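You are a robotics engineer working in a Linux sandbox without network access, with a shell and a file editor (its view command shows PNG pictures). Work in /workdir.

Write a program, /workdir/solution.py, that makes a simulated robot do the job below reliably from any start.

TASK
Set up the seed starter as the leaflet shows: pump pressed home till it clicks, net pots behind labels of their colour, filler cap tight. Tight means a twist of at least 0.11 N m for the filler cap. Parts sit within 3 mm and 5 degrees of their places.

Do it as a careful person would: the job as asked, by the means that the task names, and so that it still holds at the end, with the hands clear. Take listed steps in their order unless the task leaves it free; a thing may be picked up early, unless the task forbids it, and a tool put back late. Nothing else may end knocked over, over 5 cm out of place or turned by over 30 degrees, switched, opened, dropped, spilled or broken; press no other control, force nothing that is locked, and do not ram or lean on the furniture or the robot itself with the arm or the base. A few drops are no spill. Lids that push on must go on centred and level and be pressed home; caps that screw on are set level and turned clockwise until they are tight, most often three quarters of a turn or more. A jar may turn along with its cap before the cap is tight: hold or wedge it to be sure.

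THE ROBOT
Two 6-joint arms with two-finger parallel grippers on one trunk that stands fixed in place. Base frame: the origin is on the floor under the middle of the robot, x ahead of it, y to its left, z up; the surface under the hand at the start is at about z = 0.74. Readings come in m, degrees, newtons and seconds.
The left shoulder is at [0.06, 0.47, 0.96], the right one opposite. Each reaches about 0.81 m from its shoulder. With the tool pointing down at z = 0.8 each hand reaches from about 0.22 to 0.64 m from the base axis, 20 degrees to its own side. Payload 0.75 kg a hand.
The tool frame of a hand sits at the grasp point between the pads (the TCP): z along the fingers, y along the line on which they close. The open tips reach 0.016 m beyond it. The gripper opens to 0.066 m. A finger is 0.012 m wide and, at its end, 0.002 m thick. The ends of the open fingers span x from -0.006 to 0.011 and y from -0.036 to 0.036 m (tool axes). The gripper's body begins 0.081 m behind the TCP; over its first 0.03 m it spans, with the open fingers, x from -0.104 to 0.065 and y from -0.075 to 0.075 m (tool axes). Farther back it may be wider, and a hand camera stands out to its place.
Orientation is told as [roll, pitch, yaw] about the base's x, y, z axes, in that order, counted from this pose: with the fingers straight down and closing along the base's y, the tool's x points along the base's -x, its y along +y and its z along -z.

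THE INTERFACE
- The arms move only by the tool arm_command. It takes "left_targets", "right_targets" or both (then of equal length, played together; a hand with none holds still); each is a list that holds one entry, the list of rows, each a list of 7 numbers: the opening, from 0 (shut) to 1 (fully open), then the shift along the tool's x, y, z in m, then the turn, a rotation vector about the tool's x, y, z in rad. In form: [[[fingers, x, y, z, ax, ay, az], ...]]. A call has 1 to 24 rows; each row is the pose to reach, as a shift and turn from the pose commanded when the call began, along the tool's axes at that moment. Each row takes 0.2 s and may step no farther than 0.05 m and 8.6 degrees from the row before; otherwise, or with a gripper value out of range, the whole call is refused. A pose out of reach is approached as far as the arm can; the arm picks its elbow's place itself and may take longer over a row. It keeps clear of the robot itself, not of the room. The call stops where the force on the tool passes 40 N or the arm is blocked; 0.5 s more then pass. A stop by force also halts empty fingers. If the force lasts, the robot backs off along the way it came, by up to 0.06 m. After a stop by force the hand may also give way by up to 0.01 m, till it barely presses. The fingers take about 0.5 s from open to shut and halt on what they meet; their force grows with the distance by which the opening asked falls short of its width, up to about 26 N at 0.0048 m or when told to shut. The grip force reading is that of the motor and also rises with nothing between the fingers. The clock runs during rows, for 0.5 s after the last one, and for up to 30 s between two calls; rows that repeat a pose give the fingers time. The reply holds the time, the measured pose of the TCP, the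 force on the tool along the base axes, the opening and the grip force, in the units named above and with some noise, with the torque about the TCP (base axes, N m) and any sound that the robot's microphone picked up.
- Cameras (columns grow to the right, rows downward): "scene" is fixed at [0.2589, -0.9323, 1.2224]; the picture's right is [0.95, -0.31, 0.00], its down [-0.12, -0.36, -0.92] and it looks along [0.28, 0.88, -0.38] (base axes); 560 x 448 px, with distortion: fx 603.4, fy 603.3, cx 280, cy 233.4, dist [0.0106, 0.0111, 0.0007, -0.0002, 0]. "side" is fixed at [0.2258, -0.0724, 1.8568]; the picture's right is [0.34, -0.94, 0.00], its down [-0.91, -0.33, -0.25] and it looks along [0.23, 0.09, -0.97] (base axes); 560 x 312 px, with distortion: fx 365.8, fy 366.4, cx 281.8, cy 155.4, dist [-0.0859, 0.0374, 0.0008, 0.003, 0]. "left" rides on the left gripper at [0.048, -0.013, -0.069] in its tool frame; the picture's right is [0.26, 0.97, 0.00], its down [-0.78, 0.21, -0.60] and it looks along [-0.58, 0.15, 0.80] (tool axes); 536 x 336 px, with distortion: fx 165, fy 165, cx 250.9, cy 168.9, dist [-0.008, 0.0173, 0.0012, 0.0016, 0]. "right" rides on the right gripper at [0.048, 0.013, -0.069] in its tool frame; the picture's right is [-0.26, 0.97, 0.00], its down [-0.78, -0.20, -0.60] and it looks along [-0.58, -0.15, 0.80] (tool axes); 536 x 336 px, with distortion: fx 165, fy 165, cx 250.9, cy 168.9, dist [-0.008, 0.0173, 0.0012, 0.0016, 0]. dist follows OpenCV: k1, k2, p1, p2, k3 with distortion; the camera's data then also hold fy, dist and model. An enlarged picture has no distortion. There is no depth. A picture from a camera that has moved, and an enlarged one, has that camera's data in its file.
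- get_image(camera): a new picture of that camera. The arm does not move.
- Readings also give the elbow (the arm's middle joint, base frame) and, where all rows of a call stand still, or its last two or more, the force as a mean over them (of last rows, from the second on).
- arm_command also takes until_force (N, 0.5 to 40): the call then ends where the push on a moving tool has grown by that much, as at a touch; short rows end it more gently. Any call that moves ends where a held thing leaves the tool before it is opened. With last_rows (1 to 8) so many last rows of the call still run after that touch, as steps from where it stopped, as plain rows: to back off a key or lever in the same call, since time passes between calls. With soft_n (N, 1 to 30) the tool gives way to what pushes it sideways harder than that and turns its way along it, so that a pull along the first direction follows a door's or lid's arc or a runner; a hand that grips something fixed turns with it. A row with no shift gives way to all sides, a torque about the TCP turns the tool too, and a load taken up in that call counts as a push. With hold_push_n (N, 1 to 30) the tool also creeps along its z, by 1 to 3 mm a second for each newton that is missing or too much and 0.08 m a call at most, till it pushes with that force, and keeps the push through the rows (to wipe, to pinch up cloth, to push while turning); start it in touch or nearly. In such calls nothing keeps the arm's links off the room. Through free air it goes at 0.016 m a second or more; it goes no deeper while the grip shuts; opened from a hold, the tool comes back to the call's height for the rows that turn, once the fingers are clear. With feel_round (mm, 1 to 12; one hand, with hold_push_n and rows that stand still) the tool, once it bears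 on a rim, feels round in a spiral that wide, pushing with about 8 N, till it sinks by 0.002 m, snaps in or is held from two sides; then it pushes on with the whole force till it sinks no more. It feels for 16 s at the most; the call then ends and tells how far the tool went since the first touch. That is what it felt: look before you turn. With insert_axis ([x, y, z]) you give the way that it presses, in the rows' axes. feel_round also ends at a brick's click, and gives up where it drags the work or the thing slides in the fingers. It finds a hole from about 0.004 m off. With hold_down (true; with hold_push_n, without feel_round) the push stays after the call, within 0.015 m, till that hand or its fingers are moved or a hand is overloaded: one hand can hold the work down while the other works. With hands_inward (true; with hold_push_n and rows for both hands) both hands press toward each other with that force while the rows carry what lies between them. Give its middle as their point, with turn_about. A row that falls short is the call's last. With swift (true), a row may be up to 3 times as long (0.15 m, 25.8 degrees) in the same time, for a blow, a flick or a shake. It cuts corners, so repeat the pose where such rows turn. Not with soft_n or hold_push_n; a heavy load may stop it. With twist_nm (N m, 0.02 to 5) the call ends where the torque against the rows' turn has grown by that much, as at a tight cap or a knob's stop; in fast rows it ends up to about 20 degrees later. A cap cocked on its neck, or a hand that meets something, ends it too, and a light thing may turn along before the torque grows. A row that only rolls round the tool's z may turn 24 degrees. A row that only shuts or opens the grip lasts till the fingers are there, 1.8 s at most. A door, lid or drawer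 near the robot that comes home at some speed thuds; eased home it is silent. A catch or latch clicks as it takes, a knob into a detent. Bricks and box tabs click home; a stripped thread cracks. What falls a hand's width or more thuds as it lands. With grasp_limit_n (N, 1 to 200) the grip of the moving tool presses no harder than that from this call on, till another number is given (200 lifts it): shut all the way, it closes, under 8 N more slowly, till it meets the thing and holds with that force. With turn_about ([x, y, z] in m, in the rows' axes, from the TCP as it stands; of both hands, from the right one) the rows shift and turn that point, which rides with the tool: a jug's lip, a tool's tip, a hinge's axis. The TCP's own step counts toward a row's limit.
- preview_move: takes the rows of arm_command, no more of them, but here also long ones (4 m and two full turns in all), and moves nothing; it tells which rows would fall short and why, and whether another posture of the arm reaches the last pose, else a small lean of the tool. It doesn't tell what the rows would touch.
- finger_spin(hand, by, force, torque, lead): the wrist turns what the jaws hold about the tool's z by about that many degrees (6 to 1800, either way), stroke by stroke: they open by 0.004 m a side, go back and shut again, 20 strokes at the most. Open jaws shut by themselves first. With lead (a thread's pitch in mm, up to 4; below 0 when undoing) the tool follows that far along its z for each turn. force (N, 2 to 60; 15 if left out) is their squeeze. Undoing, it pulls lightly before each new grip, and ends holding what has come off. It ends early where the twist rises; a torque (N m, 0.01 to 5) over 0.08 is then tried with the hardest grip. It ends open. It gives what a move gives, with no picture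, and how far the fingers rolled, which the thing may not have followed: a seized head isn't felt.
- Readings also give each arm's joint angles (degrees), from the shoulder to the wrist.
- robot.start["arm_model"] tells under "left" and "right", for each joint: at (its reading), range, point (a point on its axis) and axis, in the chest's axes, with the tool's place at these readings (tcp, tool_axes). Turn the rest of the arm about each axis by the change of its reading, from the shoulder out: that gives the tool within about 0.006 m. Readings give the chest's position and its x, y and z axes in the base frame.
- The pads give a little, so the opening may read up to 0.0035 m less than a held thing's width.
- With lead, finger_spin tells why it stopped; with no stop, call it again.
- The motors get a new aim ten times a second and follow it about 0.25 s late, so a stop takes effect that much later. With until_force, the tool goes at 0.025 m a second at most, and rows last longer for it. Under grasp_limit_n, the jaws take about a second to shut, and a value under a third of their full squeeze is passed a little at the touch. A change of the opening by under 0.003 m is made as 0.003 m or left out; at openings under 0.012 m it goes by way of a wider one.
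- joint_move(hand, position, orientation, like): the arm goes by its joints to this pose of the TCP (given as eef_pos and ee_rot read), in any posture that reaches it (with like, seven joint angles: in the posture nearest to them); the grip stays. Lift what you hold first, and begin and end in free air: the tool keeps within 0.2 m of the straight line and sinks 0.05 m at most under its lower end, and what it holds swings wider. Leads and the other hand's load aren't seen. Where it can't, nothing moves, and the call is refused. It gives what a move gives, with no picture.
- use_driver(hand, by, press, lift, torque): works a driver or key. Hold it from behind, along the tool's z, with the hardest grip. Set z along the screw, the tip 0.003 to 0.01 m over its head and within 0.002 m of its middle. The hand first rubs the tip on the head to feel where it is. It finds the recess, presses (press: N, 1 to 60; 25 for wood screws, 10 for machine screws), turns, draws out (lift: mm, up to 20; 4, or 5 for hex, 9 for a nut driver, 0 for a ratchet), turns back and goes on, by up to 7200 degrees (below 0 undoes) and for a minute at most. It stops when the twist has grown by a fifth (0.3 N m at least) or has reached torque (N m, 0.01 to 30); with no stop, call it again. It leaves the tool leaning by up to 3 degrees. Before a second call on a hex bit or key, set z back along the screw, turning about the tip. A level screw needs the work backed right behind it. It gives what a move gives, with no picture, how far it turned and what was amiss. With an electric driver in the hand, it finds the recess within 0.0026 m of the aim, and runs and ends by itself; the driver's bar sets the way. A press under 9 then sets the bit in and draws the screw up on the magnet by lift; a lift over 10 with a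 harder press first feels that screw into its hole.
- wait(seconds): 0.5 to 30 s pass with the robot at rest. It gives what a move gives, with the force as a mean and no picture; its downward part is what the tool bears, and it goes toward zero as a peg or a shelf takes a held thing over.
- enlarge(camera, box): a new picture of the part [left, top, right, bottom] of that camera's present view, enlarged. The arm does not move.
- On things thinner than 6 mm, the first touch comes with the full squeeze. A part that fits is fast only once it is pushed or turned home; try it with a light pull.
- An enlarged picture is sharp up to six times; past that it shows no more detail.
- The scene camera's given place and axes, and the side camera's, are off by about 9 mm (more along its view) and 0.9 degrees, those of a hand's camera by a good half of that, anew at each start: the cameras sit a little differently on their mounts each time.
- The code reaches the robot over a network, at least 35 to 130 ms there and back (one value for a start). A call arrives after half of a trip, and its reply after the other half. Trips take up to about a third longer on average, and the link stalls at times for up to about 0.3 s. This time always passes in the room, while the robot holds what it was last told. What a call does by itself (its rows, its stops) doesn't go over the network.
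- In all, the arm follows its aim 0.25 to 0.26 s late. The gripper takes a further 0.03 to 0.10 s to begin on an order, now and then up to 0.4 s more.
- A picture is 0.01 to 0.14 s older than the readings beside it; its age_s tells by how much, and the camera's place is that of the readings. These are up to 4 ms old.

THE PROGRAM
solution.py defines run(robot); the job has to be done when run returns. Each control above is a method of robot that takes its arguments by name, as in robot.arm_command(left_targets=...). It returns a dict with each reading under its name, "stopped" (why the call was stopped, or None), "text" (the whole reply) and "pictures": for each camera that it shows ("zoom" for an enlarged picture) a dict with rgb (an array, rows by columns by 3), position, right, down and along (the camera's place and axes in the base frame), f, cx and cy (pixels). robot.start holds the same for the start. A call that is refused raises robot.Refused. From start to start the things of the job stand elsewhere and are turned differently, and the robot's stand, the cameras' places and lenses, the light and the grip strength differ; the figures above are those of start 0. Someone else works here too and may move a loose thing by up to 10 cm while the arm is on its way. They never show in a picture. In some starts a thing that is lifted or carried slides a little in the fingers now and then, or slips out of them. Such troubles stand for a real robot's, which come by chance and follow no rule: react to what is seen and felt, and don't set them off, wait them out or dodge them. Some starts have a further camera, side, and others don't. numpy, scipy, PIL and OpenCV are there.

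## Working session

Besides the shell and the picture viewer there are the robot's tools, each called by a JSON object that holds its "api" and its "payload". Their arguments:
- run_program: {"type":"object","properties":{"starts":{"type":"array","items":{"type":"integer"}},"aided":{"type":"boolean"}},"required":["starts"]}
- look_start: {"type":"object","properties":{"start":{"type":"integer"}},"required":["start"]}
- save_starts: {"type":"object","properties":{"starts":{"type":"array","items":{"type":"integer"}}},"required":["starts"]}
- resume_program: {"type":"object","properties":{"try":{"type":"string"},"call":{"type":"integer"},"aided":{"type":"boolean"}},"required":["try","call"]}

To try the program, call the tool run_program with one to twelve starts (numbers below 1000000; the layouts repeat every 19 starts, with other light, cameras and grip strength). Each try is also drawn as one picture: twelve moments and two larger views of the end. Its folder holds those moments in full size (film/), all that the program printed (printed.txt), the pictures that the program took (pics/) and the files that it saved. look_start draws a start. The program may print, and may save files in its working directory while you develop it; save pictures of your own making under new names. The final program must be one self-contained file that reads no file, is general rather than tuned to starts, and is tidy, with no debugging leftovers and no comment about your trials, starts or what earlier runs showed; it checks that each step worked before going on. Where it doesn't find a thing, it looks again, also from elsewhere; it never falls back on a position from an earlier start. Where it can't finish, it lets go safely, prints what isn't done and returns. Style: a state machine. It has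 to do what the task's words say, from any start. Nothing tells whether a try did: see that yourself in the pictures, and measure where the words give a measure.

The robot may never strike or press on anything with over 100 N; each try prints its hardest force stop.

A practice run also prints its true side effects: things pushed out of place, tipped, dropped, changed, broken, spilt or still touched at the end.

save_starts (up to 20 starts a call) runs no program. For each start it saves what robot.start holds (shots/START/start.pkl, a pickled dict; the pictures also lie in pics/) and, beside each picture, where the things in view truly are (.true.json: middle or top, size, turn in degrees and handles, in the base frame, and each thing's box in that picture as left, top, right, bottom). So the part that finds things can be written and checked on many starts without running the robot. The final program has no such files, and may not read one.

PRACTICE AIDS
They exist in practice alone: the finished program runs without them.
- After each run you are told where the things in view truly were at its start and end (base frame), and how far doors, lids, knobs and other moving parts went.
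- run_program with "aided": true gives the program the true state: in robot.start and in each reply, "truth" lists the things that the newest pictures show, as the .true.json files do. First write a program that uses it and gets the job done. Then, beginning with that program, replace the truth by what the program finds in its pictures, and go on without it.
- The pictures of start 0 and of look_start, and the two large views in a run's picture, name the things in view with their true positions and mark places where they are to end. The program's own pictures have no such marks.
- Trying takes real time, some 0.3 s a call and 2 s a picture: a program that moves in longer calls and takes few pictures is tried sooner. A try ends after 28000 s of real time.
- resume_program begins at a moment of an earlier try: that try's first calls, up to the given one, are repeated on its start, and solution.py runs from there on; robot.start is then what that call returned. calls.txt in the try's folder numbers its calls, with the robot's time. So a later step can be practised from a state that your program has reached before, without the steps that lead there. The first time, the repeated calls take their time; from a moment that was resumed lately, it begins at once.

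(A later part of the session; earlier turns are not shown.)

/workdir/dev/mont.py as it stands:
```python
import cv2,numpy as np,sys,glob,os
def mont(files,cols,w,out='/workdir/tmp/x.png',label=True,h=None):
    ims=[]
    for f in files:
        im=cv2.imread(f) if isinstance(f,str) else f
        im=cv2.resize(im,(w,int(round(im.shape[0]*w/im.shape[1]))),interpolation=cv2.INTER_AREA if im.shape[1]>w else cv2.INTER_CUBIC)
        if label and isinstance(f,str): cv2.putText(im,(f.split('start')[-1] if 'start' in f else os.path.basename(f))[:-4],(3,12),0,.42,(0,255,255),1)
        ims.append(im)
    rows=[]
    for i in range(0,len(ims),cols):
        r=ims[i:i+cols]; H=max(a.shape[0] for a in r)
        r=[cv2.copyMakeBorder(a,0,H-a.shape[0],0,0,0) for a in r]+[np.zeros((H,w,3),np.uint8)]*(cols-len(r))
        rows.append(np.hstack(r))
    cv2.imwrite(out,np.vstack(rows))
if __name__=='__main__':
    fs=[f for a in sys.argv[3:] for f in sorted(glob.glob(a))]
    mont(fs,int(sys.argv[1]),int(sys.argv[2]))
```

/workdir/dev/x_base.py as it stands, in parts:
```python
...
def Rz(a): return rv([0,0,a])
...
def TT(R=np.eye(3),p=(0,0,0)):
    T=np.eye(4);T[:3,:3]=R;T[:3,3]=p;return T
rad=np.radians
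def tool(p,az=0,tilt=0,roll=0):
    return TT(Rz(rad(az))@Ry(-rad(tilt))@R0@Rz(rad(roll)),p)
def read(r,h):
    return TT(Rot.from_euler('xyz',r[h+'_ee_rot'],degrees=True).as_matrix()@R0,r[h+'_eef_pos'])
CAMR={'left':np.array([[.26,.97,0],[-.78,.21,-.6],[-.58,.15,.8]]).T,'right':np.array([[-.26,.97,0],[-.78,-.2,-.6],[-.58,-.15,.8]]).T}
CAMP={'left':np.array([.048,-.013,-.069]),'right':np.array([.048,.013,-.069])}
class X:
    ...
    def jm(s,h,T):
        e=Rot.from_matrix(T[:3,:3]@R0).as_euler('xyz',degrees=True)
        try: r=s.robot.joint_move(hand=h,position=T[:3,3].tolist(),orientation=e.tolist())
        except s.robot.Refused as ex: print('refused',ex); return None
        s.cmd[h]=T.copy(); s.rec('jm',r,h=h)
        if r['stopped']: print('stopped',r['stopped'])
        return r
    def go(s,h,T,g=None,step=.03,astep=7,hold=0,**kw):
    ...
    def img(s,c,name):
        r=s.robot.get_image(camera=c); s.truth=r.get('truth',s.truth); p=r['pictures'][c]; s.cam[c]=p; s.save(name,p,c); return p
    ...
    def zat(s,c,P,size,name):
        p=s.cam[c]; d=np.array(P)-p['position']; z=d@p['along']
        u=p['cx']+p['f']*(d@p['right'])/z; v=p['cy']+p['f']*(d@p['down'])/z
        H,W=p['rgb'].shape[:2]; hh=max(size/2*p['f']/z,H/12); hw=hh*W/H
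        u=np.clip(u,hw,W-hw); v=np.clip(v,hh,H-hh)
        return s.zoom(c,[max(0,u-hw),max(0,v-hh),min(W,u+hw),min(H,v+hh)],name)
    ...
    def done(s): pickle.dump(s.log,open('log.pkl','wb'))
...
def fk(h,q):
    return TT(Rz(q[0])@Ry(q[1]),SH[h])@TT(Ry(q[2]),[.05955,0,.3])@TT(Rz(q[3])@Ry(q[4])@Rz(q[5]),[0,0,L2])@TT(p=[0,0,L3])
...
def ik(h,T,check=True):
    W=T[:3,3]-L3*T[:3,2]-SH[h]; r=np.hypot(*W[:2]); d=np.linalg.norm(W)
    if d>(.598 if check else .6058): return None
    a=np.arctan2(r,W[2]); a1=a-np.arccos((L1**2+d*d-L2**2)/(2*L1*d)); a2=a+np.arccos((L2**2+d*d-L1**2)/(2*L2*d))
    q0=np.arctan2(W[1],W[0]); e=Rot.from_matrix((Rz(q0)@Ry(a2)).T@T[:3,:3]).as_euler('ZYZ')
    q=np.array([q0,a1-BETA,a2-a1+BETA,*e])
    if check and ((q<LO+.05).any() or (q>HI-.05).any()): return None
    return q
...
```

```bash
cd /workdir; cat > dev/x7.py <<'EOF'
def jgo(x,h,T,hold=0):
    qa,qb=ik(h,x.cmd[h],False),ik(h,T,False)
    N=int(max(abs(qb-qa).max()/.11,1))+1
    while True:
        Ts=[fk(h,qa+(qb-qa)*m/N) for m in range(N+1)]
        D=[np.linalg.inv(a)@b for a,b in zip(Ts,Ts[1:])]
        if max(np.linalg.norm(d[:3,3]) for d in D)<.04 and max(Rot.from_matrix(d[:3,:3]).magnitude() for d in D)<.12: break
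        N+=1
    Ts=Ts[1:]+[T]*hold
    for k in range(0,len(Ts),12): x.rows(h,Ts[k:k+12])
def closeups(x,jobs,off,post,tk):
    rng=np.random.default_rng(1)
    park={'left':tool([.25,.6,1.05],30),'right':tool([.25,-.6,1.05],-30)}
    x.jm('left',park['left']); x.jm('right',park['right'])
    last='left'
    for h,n,C,size,zmin,cnt_ in jobs:
        if h!=last: jgo(x,last,TT(p=[-.02,0,max(0,.99-x.cmd[last][2,3])])@x.cmd[last]); jgo(x,last,park[last]); last=h
        C=np.array(C);Ts=[];cnt=0
        while len(Ts)<30 and cnt<15000:
            cnt+=1
            R=tool([0,0,0],rng.uniform(-180,180),rng.uniform(0,60),rng.uniform(-180,180))
            d=CAMR[h]@np.array([rng.uniform(-.2,.2),rng.uniform(-.6,-.3),1])*rng.uniform(.11,.18+size*.6)
            p=C-R[:3,:3]@(CAMP[h]+d);T=TT(R[:3,:3],p)
            if p[2]<zmin: continue
            q=ik(h,T)
            if q is None or abs(q[3])>1.3 or q[4]<.3 or abs(q[5])>2.4: continue
            pts=(T@np.array([[-.11,.03,-.09,1],[-.11,-.03,-.09,1],[.07,.075,-.07,1],[.07,-.075,-.07,1],[0,.04,.016,1],[0,-.04,.016,1]]).T)
            if pts[2].min()<zmin-.02 or pts[0].max()>.72 or pts[0].min()<.22: continue
            if h=='right' and np.hypot(p[0]-post[0],p[1]-post[1])<.15 and pts[2].min()<.91: continue
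            if abs(p[0]-tk[0])<.16 and abs(p[1]-tk[1])<.22 and pts[2].min()<.85: continue
            e=-R[:3,:3]@d;e/=np.linalg.norm(e)
            if n=='pin' and (abs(e[0]/e[2])>.25): continue
            Ts.append((q[5],T,e))
        if not Ts: print('none',n); continue
        sel=[max(Ts,key=lambda t:t[2][2])]
        while len(sel)<min(cnt_,len(Ts)): sel.append(max(Ts,key=lambda t:min(np.linalg.norm(t[2]-s[2]) for s in sel)))
        for i,(_,T,e) in enumerate(sorted(sel,key=lambda t:t[0])):
            try:
                Tc=fk(h,ik(h,T)-off[h])
                U=TT(p=[-.02,0,max(0,.97-T[2,3])])@Tc
                V=TT(p=[-.02,0,max(0,.97-x.cmd[h][2,3])])@x.cmd[h]
                if ik(h,U,False) is None or ik(h,V,False) is None: continue
                x.go(h,V); jgo(x,h,U)
                x.go(h,Tc,hold=2); x.cam[h]=dict(x.cam[h]); Cm=T@TT(CAMR[h],CAMP[h]); x.cam[h].update(position=Cm[:3,3],right=Cm[:3,0],down=Cm[:3,1],along=Cm[:3,2])
                x.zat(h,C,size*1.2,f'{n}_{i}')
            except x.robot.Refused as ex: print('refused',n,i,str(ex)[:80])
    x.go(last,TT(p=[-.02,0,max(0,.99-x.cmd[last][2,3])])@x.cmd[last]); jgo(x,last,park[last])
def run(robot):
    x=X(robot); y=robot.start['left_eef_pos'][0]; T0=list(x.truth)
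    def get(n,k=0): return np.array([t for t in T0 if n in t['name']][k]['centre'])
    tk=get('tank')
    try:
        if abs(y-.2906)<.001:
            off={'left':rad([.96,.17,.6,-2.35,2.14,-3.67]),'right':rad([-.6,-.15,-.35,3.01,-2.5,-1.31])}
            jobs=[('left','cone',[.635,.326,.772],.08,.84,5),('left','neck',tk+[.038,.088,.025],.05,.87,6),('left','deck',get('deck'),.2,.87,6),
             ('right','dome',[.447,-.242,.767],.09,.85,6),('right','domeb',[.257,.025,.759],.09,.85,4),('right','hood',get('hood'),.2,.88,6),('right','hoodsock',get('hood')+[.04,0,0],.07,.83,6),('right','post',get('post'),.17,.9,6),('right','tenon',get('post')+[0,0,.06],.05,.93,5),('right','sock',tk+[.044,0,.04],.06,.88,6),('right','pin',tk+[-.022,-.032,-.03],.05,.87,5)]
            closeups(x,jobs,off,get('post'),tk)
        else:
            off={'left':rad([-.89,-.14,.47,1.92,-2.6,-.99]),'right':rad([-.52,0,-.33,1.35,.51,-1.62])}
            jobs=[('left','conel',[.57,.49,.752],.08,.8,6),('left','coneb',[.451,.464,.764],.07,.8,5),('left','deck',get('deck'),.2,.82,5),('right','domet',[.376,-.269,.763],.08,.81,6),('right','hoodsock',get('hood')+[-.025,-.035,0],.07,.82,5)]
            closeups(x,jobs,off,get('post'),tk)
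            h='left'; W=TT(Rz(rad(85)),[.602,.067,.748])
            def at(W,p): return fk(h,ik(h,TT(p=(W@np.r_[p,1])[:3])@TT(Rz(np.arctan2(W[1,0],W[0,0])-rad(85)))@tool([0,0,0],-95,25,90),False)-off[h])
            jgo(x,h,at(W,[0,.044,.17])); x.go(h,at(W,[0,.044,.085]),step=.01,hold=2); x.img('left','g0')
            x.go(h,x.cmd[h],g=0,hold=4); print(x.r['left_gripper_width'])
            for k in range(1,5):
                S=np.array([.558-.035*k,.071+.0*k,.748]); R=Rz(rad(85+12*k)); W=TT(R,S-R@[0,.044,0])
                x.go(h,at(W,[0,.044,.085]),step=.008,astep=3,hold=2); x.img('scene',f'drag{k}')
                print(x.r['left_contact_force'],[ (t['centre'],t['yaw']) for t in x.truth if 'tank' in t['name']])
            x.go(h,x.cmd[h],g=1,hold=4); x.go(h,TT(p=[0,0,.12])@x.cmd[h])
    finally: x.done()
EOF
cat dev/x_base.py dev/x7.py > solution.py; python3 - <<'EOF'
import sys; sys.path.insert(0,'/workdir/dev')
from x_base import *
print(np.degrees(ik('left',tool([.558,.071,.833],-95,25,90))), np.degrees(ik('left',tool([.558,.071,.92],-95,25,90),False)))
print(tool([0,0,0],-95,25,90))
EOF
```

```text
AttributeError: 'NoneType' object has no attribute 'degrees'

The above exception was the direct cause of the following exception:

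Traceback (most recent call last):
  File "<stdin>", line 3, in <module>
TypeError: loop of ufunc does not support argument 0 of type NoneType which has no callable degrees method
```

```bash
cd /workdir; python3 - <<'EOF'
import sys; sys.path.insert(0,'/workdir/dev')
from x_base import *
for a in [(-5,35,0),(-5,45,0),(-95,35,0)]:
  for z in(.833,.92):
    q=ik('left',tool([.558,.071,z],*a)); print(a,z,None if q is None else np.degrees(q).round())
for k in range(1,5):
    q=ik('left',tool([.558-.035*k,.071,.833],-5-12*k,35,0)); print(np.degrees(q).round())
EOF
sed -i 's/tool(\[0,0,0\],-95,25,90)/tool([0,0,0],-5,38,0)/; s/R=Rz(rad(85+12\*k))/R=Rz(rad(85-14*k))/' dev/x7.py; cat dev/x_base.py dev/x7.py > solution.py
```

```text
(-5, 35, 0) 0.833 [-45.  50.  62.  32.  45. -59.]
(-5, 35, 0) 0.92 [-45.  44.  56.  27.  55. -51.]
(-5, 45, 0) 0.833 [-47.  48.  70.  52.  37. -78.]
(-5, 45, 0) 0.92 [-47.  40.  67.  42.  45. -66.]
(-95, 35, 0) 0.833 [-29.  60.  42. -35.  66.  77.]
(-95, 35, 0) 0.92 [-29.  56.  33. -32.  77.  69.]
[-46.  42.  77.  30.  33. -50.]
[-46.  37.  88.  25.  24. -37.]
[-47.  32.  96.  11.  17. -15.]
[-47.  29. 103. -15.  14.  19.]
```

{"api": "run_program", "payload": {"starts": [1,16], "aided": true}}

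```text
start 1: the program crashed; ended at 126 s after 84 calls; force stops 0; side effects: none; picture: runs/011_start1/film.png
truly, at the start (base frame, m): seed starter tank middle [0.576, 0.053, 0.791], turned -90.0 degrees; grow deck middle [0.439, 0.054, 0.756], turned -90.0 degrees; green net pot middle [0.522, 0.302, 0.77], turned -153.0 degrees; peat cone middle [0.561, 0.248, 0.772], turned -89.0 degrees; sprouting dome middle [0.257, 0.025, 0.759], turned -117.0 degrees; purple net pot middle [0.51, 0.384, 0.77], turned -90.0 degrees; peat cone middle [0.635, 0.326, 0.772], turned -122.0 degrees; sprouting dome middle [0.469, -0.139, 0.767], turned -63.0 degrees; orange net pot middle [0.509, 0.234, 0.77], turned -90.0 degrees; peat cone middle [0.668, 0.406, 0.772], turned -166.0 degrees; sprouting dome middle [0.447, -0.242, 0.767], turned -171.0 degrees; lamp post middle [0.523, -0.126, 0.819], turned -90.0 degrees; lamp hood middle [0.577, -0.321, 0.759], turned -85.0 degrees; water pump middle [0.434, 0.229, 0.771], turned -90.0 degrees; filler cap middle [0.435, 0.319, 0.756], turned -90.0 degrees; green potting mat middle [0.544, 0.053, 0.751], turned -90.0 degrees
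truly, at the end (base frame, m): seed starter tank middle [0.576, 0.053, 0.791], turned -90.0 degrees; grow deck middle [0.439, 0.054, 0.756], turned -90.0 degrees; green net pot middle [0.522, 0.302, 0.77], turned -153.0 degrees; peat cone middle [0.561, 0.248, 0.772], turned -89.0 degrees; sprouting dome middle [0.257, 0.025, 0.759], turned -117.0 degrees; purple net pot middle [0.51, 0.384, 0.77], turned -90.0 degrees; peat cone middle [0.635, 0.326, 0.772], turned -122.0 degrees; sprouting dome middle [0.469, -0.139, 0.767], turned -63.0 degrees; orange net pot middle [0.509, 0.234, 0.77], turned -90.0 degrees; peat cone middle [0.668, 0.406, 0.772], turned -166.0 degrees; sprouting dome middle [0.447, -0.242, 0.767], turned -171.0 degrees; lamp post middle [0.523, -0.126, 0.819], turned -90.0 degrees; lamp hood middle [0.577, -0.321, 0.759], turned -85.0 degrees; water pump middle [0.434, 0.229, 0.771], turned -90.0 degrees; filler cap middle [0.435, 0.319, 0.756], turned -90.0 degrees; green potting mat middle [0.544, 0.053, 0.751], turned -90.0 degrees
Traceback (most recent call last):
  File "solution.py", line 142, in run
    closeups(x,jobs,off,get('post'),tk)
    ~~~~~~~~^^^^^^^^^^^^^^^^^^^^^^^^^^^
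  File "solution.py", line 102, in closeups
    if h!=last: jgo(x,last,TT(p=[-.02,0,max(0,.99-x.cmd[last][2,3])])@x.cmd[last]); jgo(x,last,park[last]); last=h
                ~~~^^^^^^^^^^^^^^^^^^^^^^^^^^^^^^^^^^^^^^^^^^^^^^^^^^^^^^^^^^^^^^^
  File "solution.py", line 88, in jgo
    N=int(max(abs(qb-qa).max()/.11,1))+1
                  ~~^~~
TypeError: unsupported operand type(s) for -: 'NoneType' and 'float'

start 16: the program ran to its end; ended at 238 s after 147 calls; force stops 0; side effects: none; picture: runs/011_start16/film.png
truly, at the start (base frame, m): seed starter tank middle [0.602, 0.067, 0.791], turned 85.0 degrees; grow deck middle [0.394, 0.036, 0.756], turned 7.0 degrees; green net pot middle [0.51, 0.315, 0.77], turned -90.0 degrees; peat cone middle [0.672, 0.271, 0.772], turned -152.0 degrees; sprouting dome middle [0.461, -0.095, 0.767], turned 73.0 degrees; purple net pot middle [0.51, 0.39, 0.77], turned -90.0 degrees; peat cone middle [0.57, 0.49, 0.752], turned 11.0 degrees; sprouting dome middle [0.376, -0.269, 0.763], turned -128.0 degrees; orange net pot middle [0.51, 0.24, 0.77], turned -90.0 degrees; peat cone middle [0.451, 0.464, 0.764], turned -43.0 degrees; sprouting dome middle [0.301, -0.074, 0.759], turned 18.0 degrees; lamp post middle [0.525, -0.12, 0.819], turned -90.0 degrees; lamp hood middle [0.647, -0.302, 0.759], turned 144.0 degrees; water pump middle [0.435, 0.235, 0.771], turned -90.0 degrees; filler cap middle [0.435, 0.325, 0.756], turned -90.0 degrees; green potting mat middle [0.545, 0.06, 0.751], turned -90.0 degrees
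truly, at the end (base frame, m): seed starter tank middle [0.469, 0.048, 0.791], turned 41.0 degrees; grow deck middle [0.329, 0.052, 0.753], turned 40.0 degrees; green net pot middle [0.51, 0.315, 0.77], turned -90.0 degrees; peat cone middle [0.672, 0.271, 0.772], turned -152.0 degrees; sprouting dome middle [0.453, -0.105, 0.767], turned 74.0 degrees; purple net pot middle [0.51, 0.39, 0.77], turned -90.0 degrees; peat cone middle [0.57, 0.49, 0.752], turned 11.0 degrees; sprouting dome middle [0.376, -0.269, 0.763], turned -128.0 degrees; orange net pot middle [0.51, 0.24, 0.77], turned -90.0 degrees; peat cone middle [0.451, 0.464, 0.764], turned -43.0 degrees; sprouting dome middle [0.301, -0.074, 0.759], turned 18.0 degrees; lamp post middle [0.525, -0.12, 0.819], turned -90.0 degrees; lamp hood middle [0.647, -0.303, 0.759], turned 144.0 degrees; water pump middle [0.435, 0.235, 0.771], turned -90.0 degrees; filler cap middle [0.435, 0.325, 0.756], turned -90.0 degrees; green potting mat middle [0.545, 0.06, 0.751], turned -90.0 degrees
0.0308
[9.6, -6.3, 2.3] [([0.577, 0.061, 0.792], 73.0)]
[11.2, -2.6, 2.5] [([0.546, 0.059, 0.792], 60.0)]
[12.6, -1.4, 0.9] [([0.512, 0.055, 0.791], 49.0)]
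[11.1, -1.0, -1.0] [([0.472, 0.047, 0.791], 39.0)]
```

```bash
cd /workdir
python3 - <<'EOF'
s=open('dev/x7.py').read()
s=s.replace("jobs=[('left','cone',[.635,.326,.772],.08,.84,5),('left','neck',tk+[.038,.088,.025],.05,.87,6),('left','deck',get('deck'),.2,.87,6),\n             ","jobs=[")
s=s.replace("    last='left'\n","    last=jobs[0][0]\n").replace("TT(p=[-.02,0,max(0,.99-x.cmd[last][2,3])])","TT(p=[-.06,0,max(0,.97-x.cmd[last][2,3])])")
open('dev/x7.py','w').write(s)
EOF
cat dev/x_base.py dev/x7.py > solution.py; python3 dev/mont.py 4 400 'runs/011_start1/cone*.png' 'runs/011_start1/neck*.png' 'runs/011_start1/deck*.png'; cp tmp/x.png tmp/y.png;  python3 dev/mont.py 5 320 'runs/011_start16/cone*.png' 'runs/011_start16/deck*.png' 'runs/011_start16/dome*.png' 'runs/011_start16/hood*.png'
```

```text
(no output)
```

View /workdir/tmp/y.png

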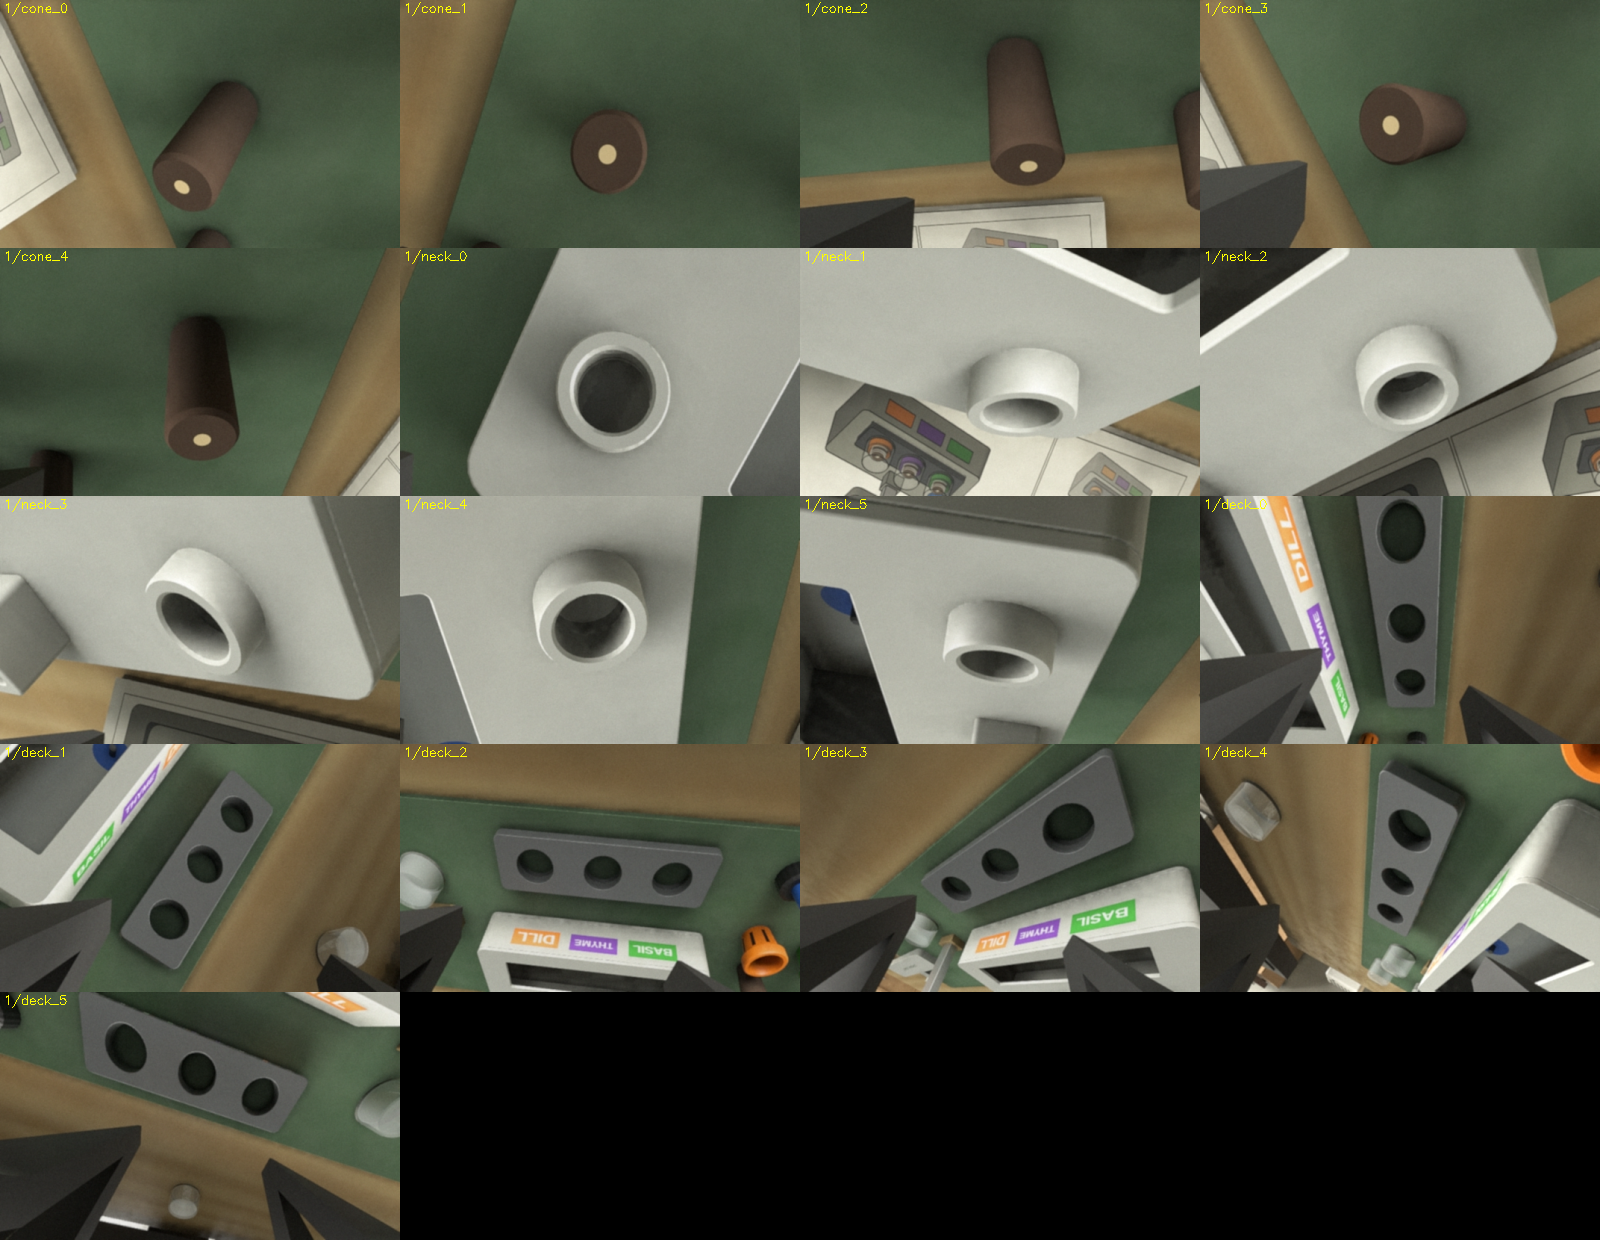

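View /workdir/tmp/x.png

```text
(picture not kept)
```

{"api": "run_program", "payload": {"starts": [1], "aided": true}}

```text
start 1: the program ran to its end; ended at 294 s after 193 calls; force stops 0; side effects: none; picture: runs/012_start1/film.png
truly, at the start (base frame, m): seed starter tank middle [0.576, 0.053, 0.791], turned -90.0 degrees; grow deck middle [0.439, 0.054, 0.756], turned -90.0 degrees; green net pot middle [0.522, 0.302, 0.77], turned -153.0 degrees; peat cone middle [0.561, 0.248, 0.772], turned -89.0 degrees; sprouting dome middle [0.257, 0.025, 0.759], turned -117.0 degrees; purple net pot middle [0.51, 0.384, 0.77], turned -90.0 degrees; peat cone middle [0.635, 0.326, 0.772], turned -122.0 degrees; sprouting dome middle [0.469, -0.139, 0.767], turned -63.0 degrees; orange net pot middle [0.509, 0.234, 0.77], turned -90.0 degrees; peat cone middle [0.668, 0.406, 0.772], turned -166.0 degrees; sprouting dome middle [0.447, -0.242, 0.767], turned -171.0 degrees; lamp post middle [0.523, -0.126, 0.819], turned -90.0 degrees; lamp hood middle [0.577, -0.321, 0.759], turned -85.0 degrees; water pump middle [0.434, 0.229, 0.771], turned -90.0 degrees; filler cap middle [0.435, 0.319, 0.756], turned -90.0 degrees; green potting mat middle [0.544, 0.053, 0.751], turned -90.0 degrees
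truly, at the end (base frame, m): seed starter tank middle [0.576, 0.053, 0.791], turned -90.0 degrees; grow deck middle [0.439, 0.054, 0.756], turned -90.0 degrees; green net pot middle [0.522, 0.302, 0.77], turned -153.0 degrees; peat cone middle [0.561, 0.248, 0.772], turned -89.0 degrees; sprouting dome middle [0.257, 0.025, 0.759], turned -117.0 degrees; purple net pot middle [0.51, 0.384, 0.77], turned -90.0 degrees; peat cone middle [0.635, 0.326, 0.772], turned -122.0 degrees; sprouting dome middle [0.469, -0.139, 0.767], turned -63.0 degrees; orange net pot middle [0.509, 0.234, 0.77], turned -90.0 degrees; peat cone middle [0.668, 0.406, 0.772], turned -166.0 degrees; sprouting dome middle [0.447, -0.242, 0.767], turned -171.0 degrees; lamp post middle [0.523, -0.126, 0.819], turned -90.0 degrees; lamp hood middle [0.577, -0.321, 0.759], turned -85.0 degrees; water pump middle [0.434, 0.229, 0.771], turned -90.0 degrees; filler cap middle [0.435, 0.319, 0.756], turned -90.0 degrees
none pin
```

```bash
cd /workdir; python3 dev/mont.py 5 320 'runs/012_start1/post*.png' 'runs/012_start1/tenon*.png' 'runs/012_start1/sock*.png' 'runs/012_start1/hood*.png' 'runs/012_start1/dome*.png'
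```

```text
(no output)
```

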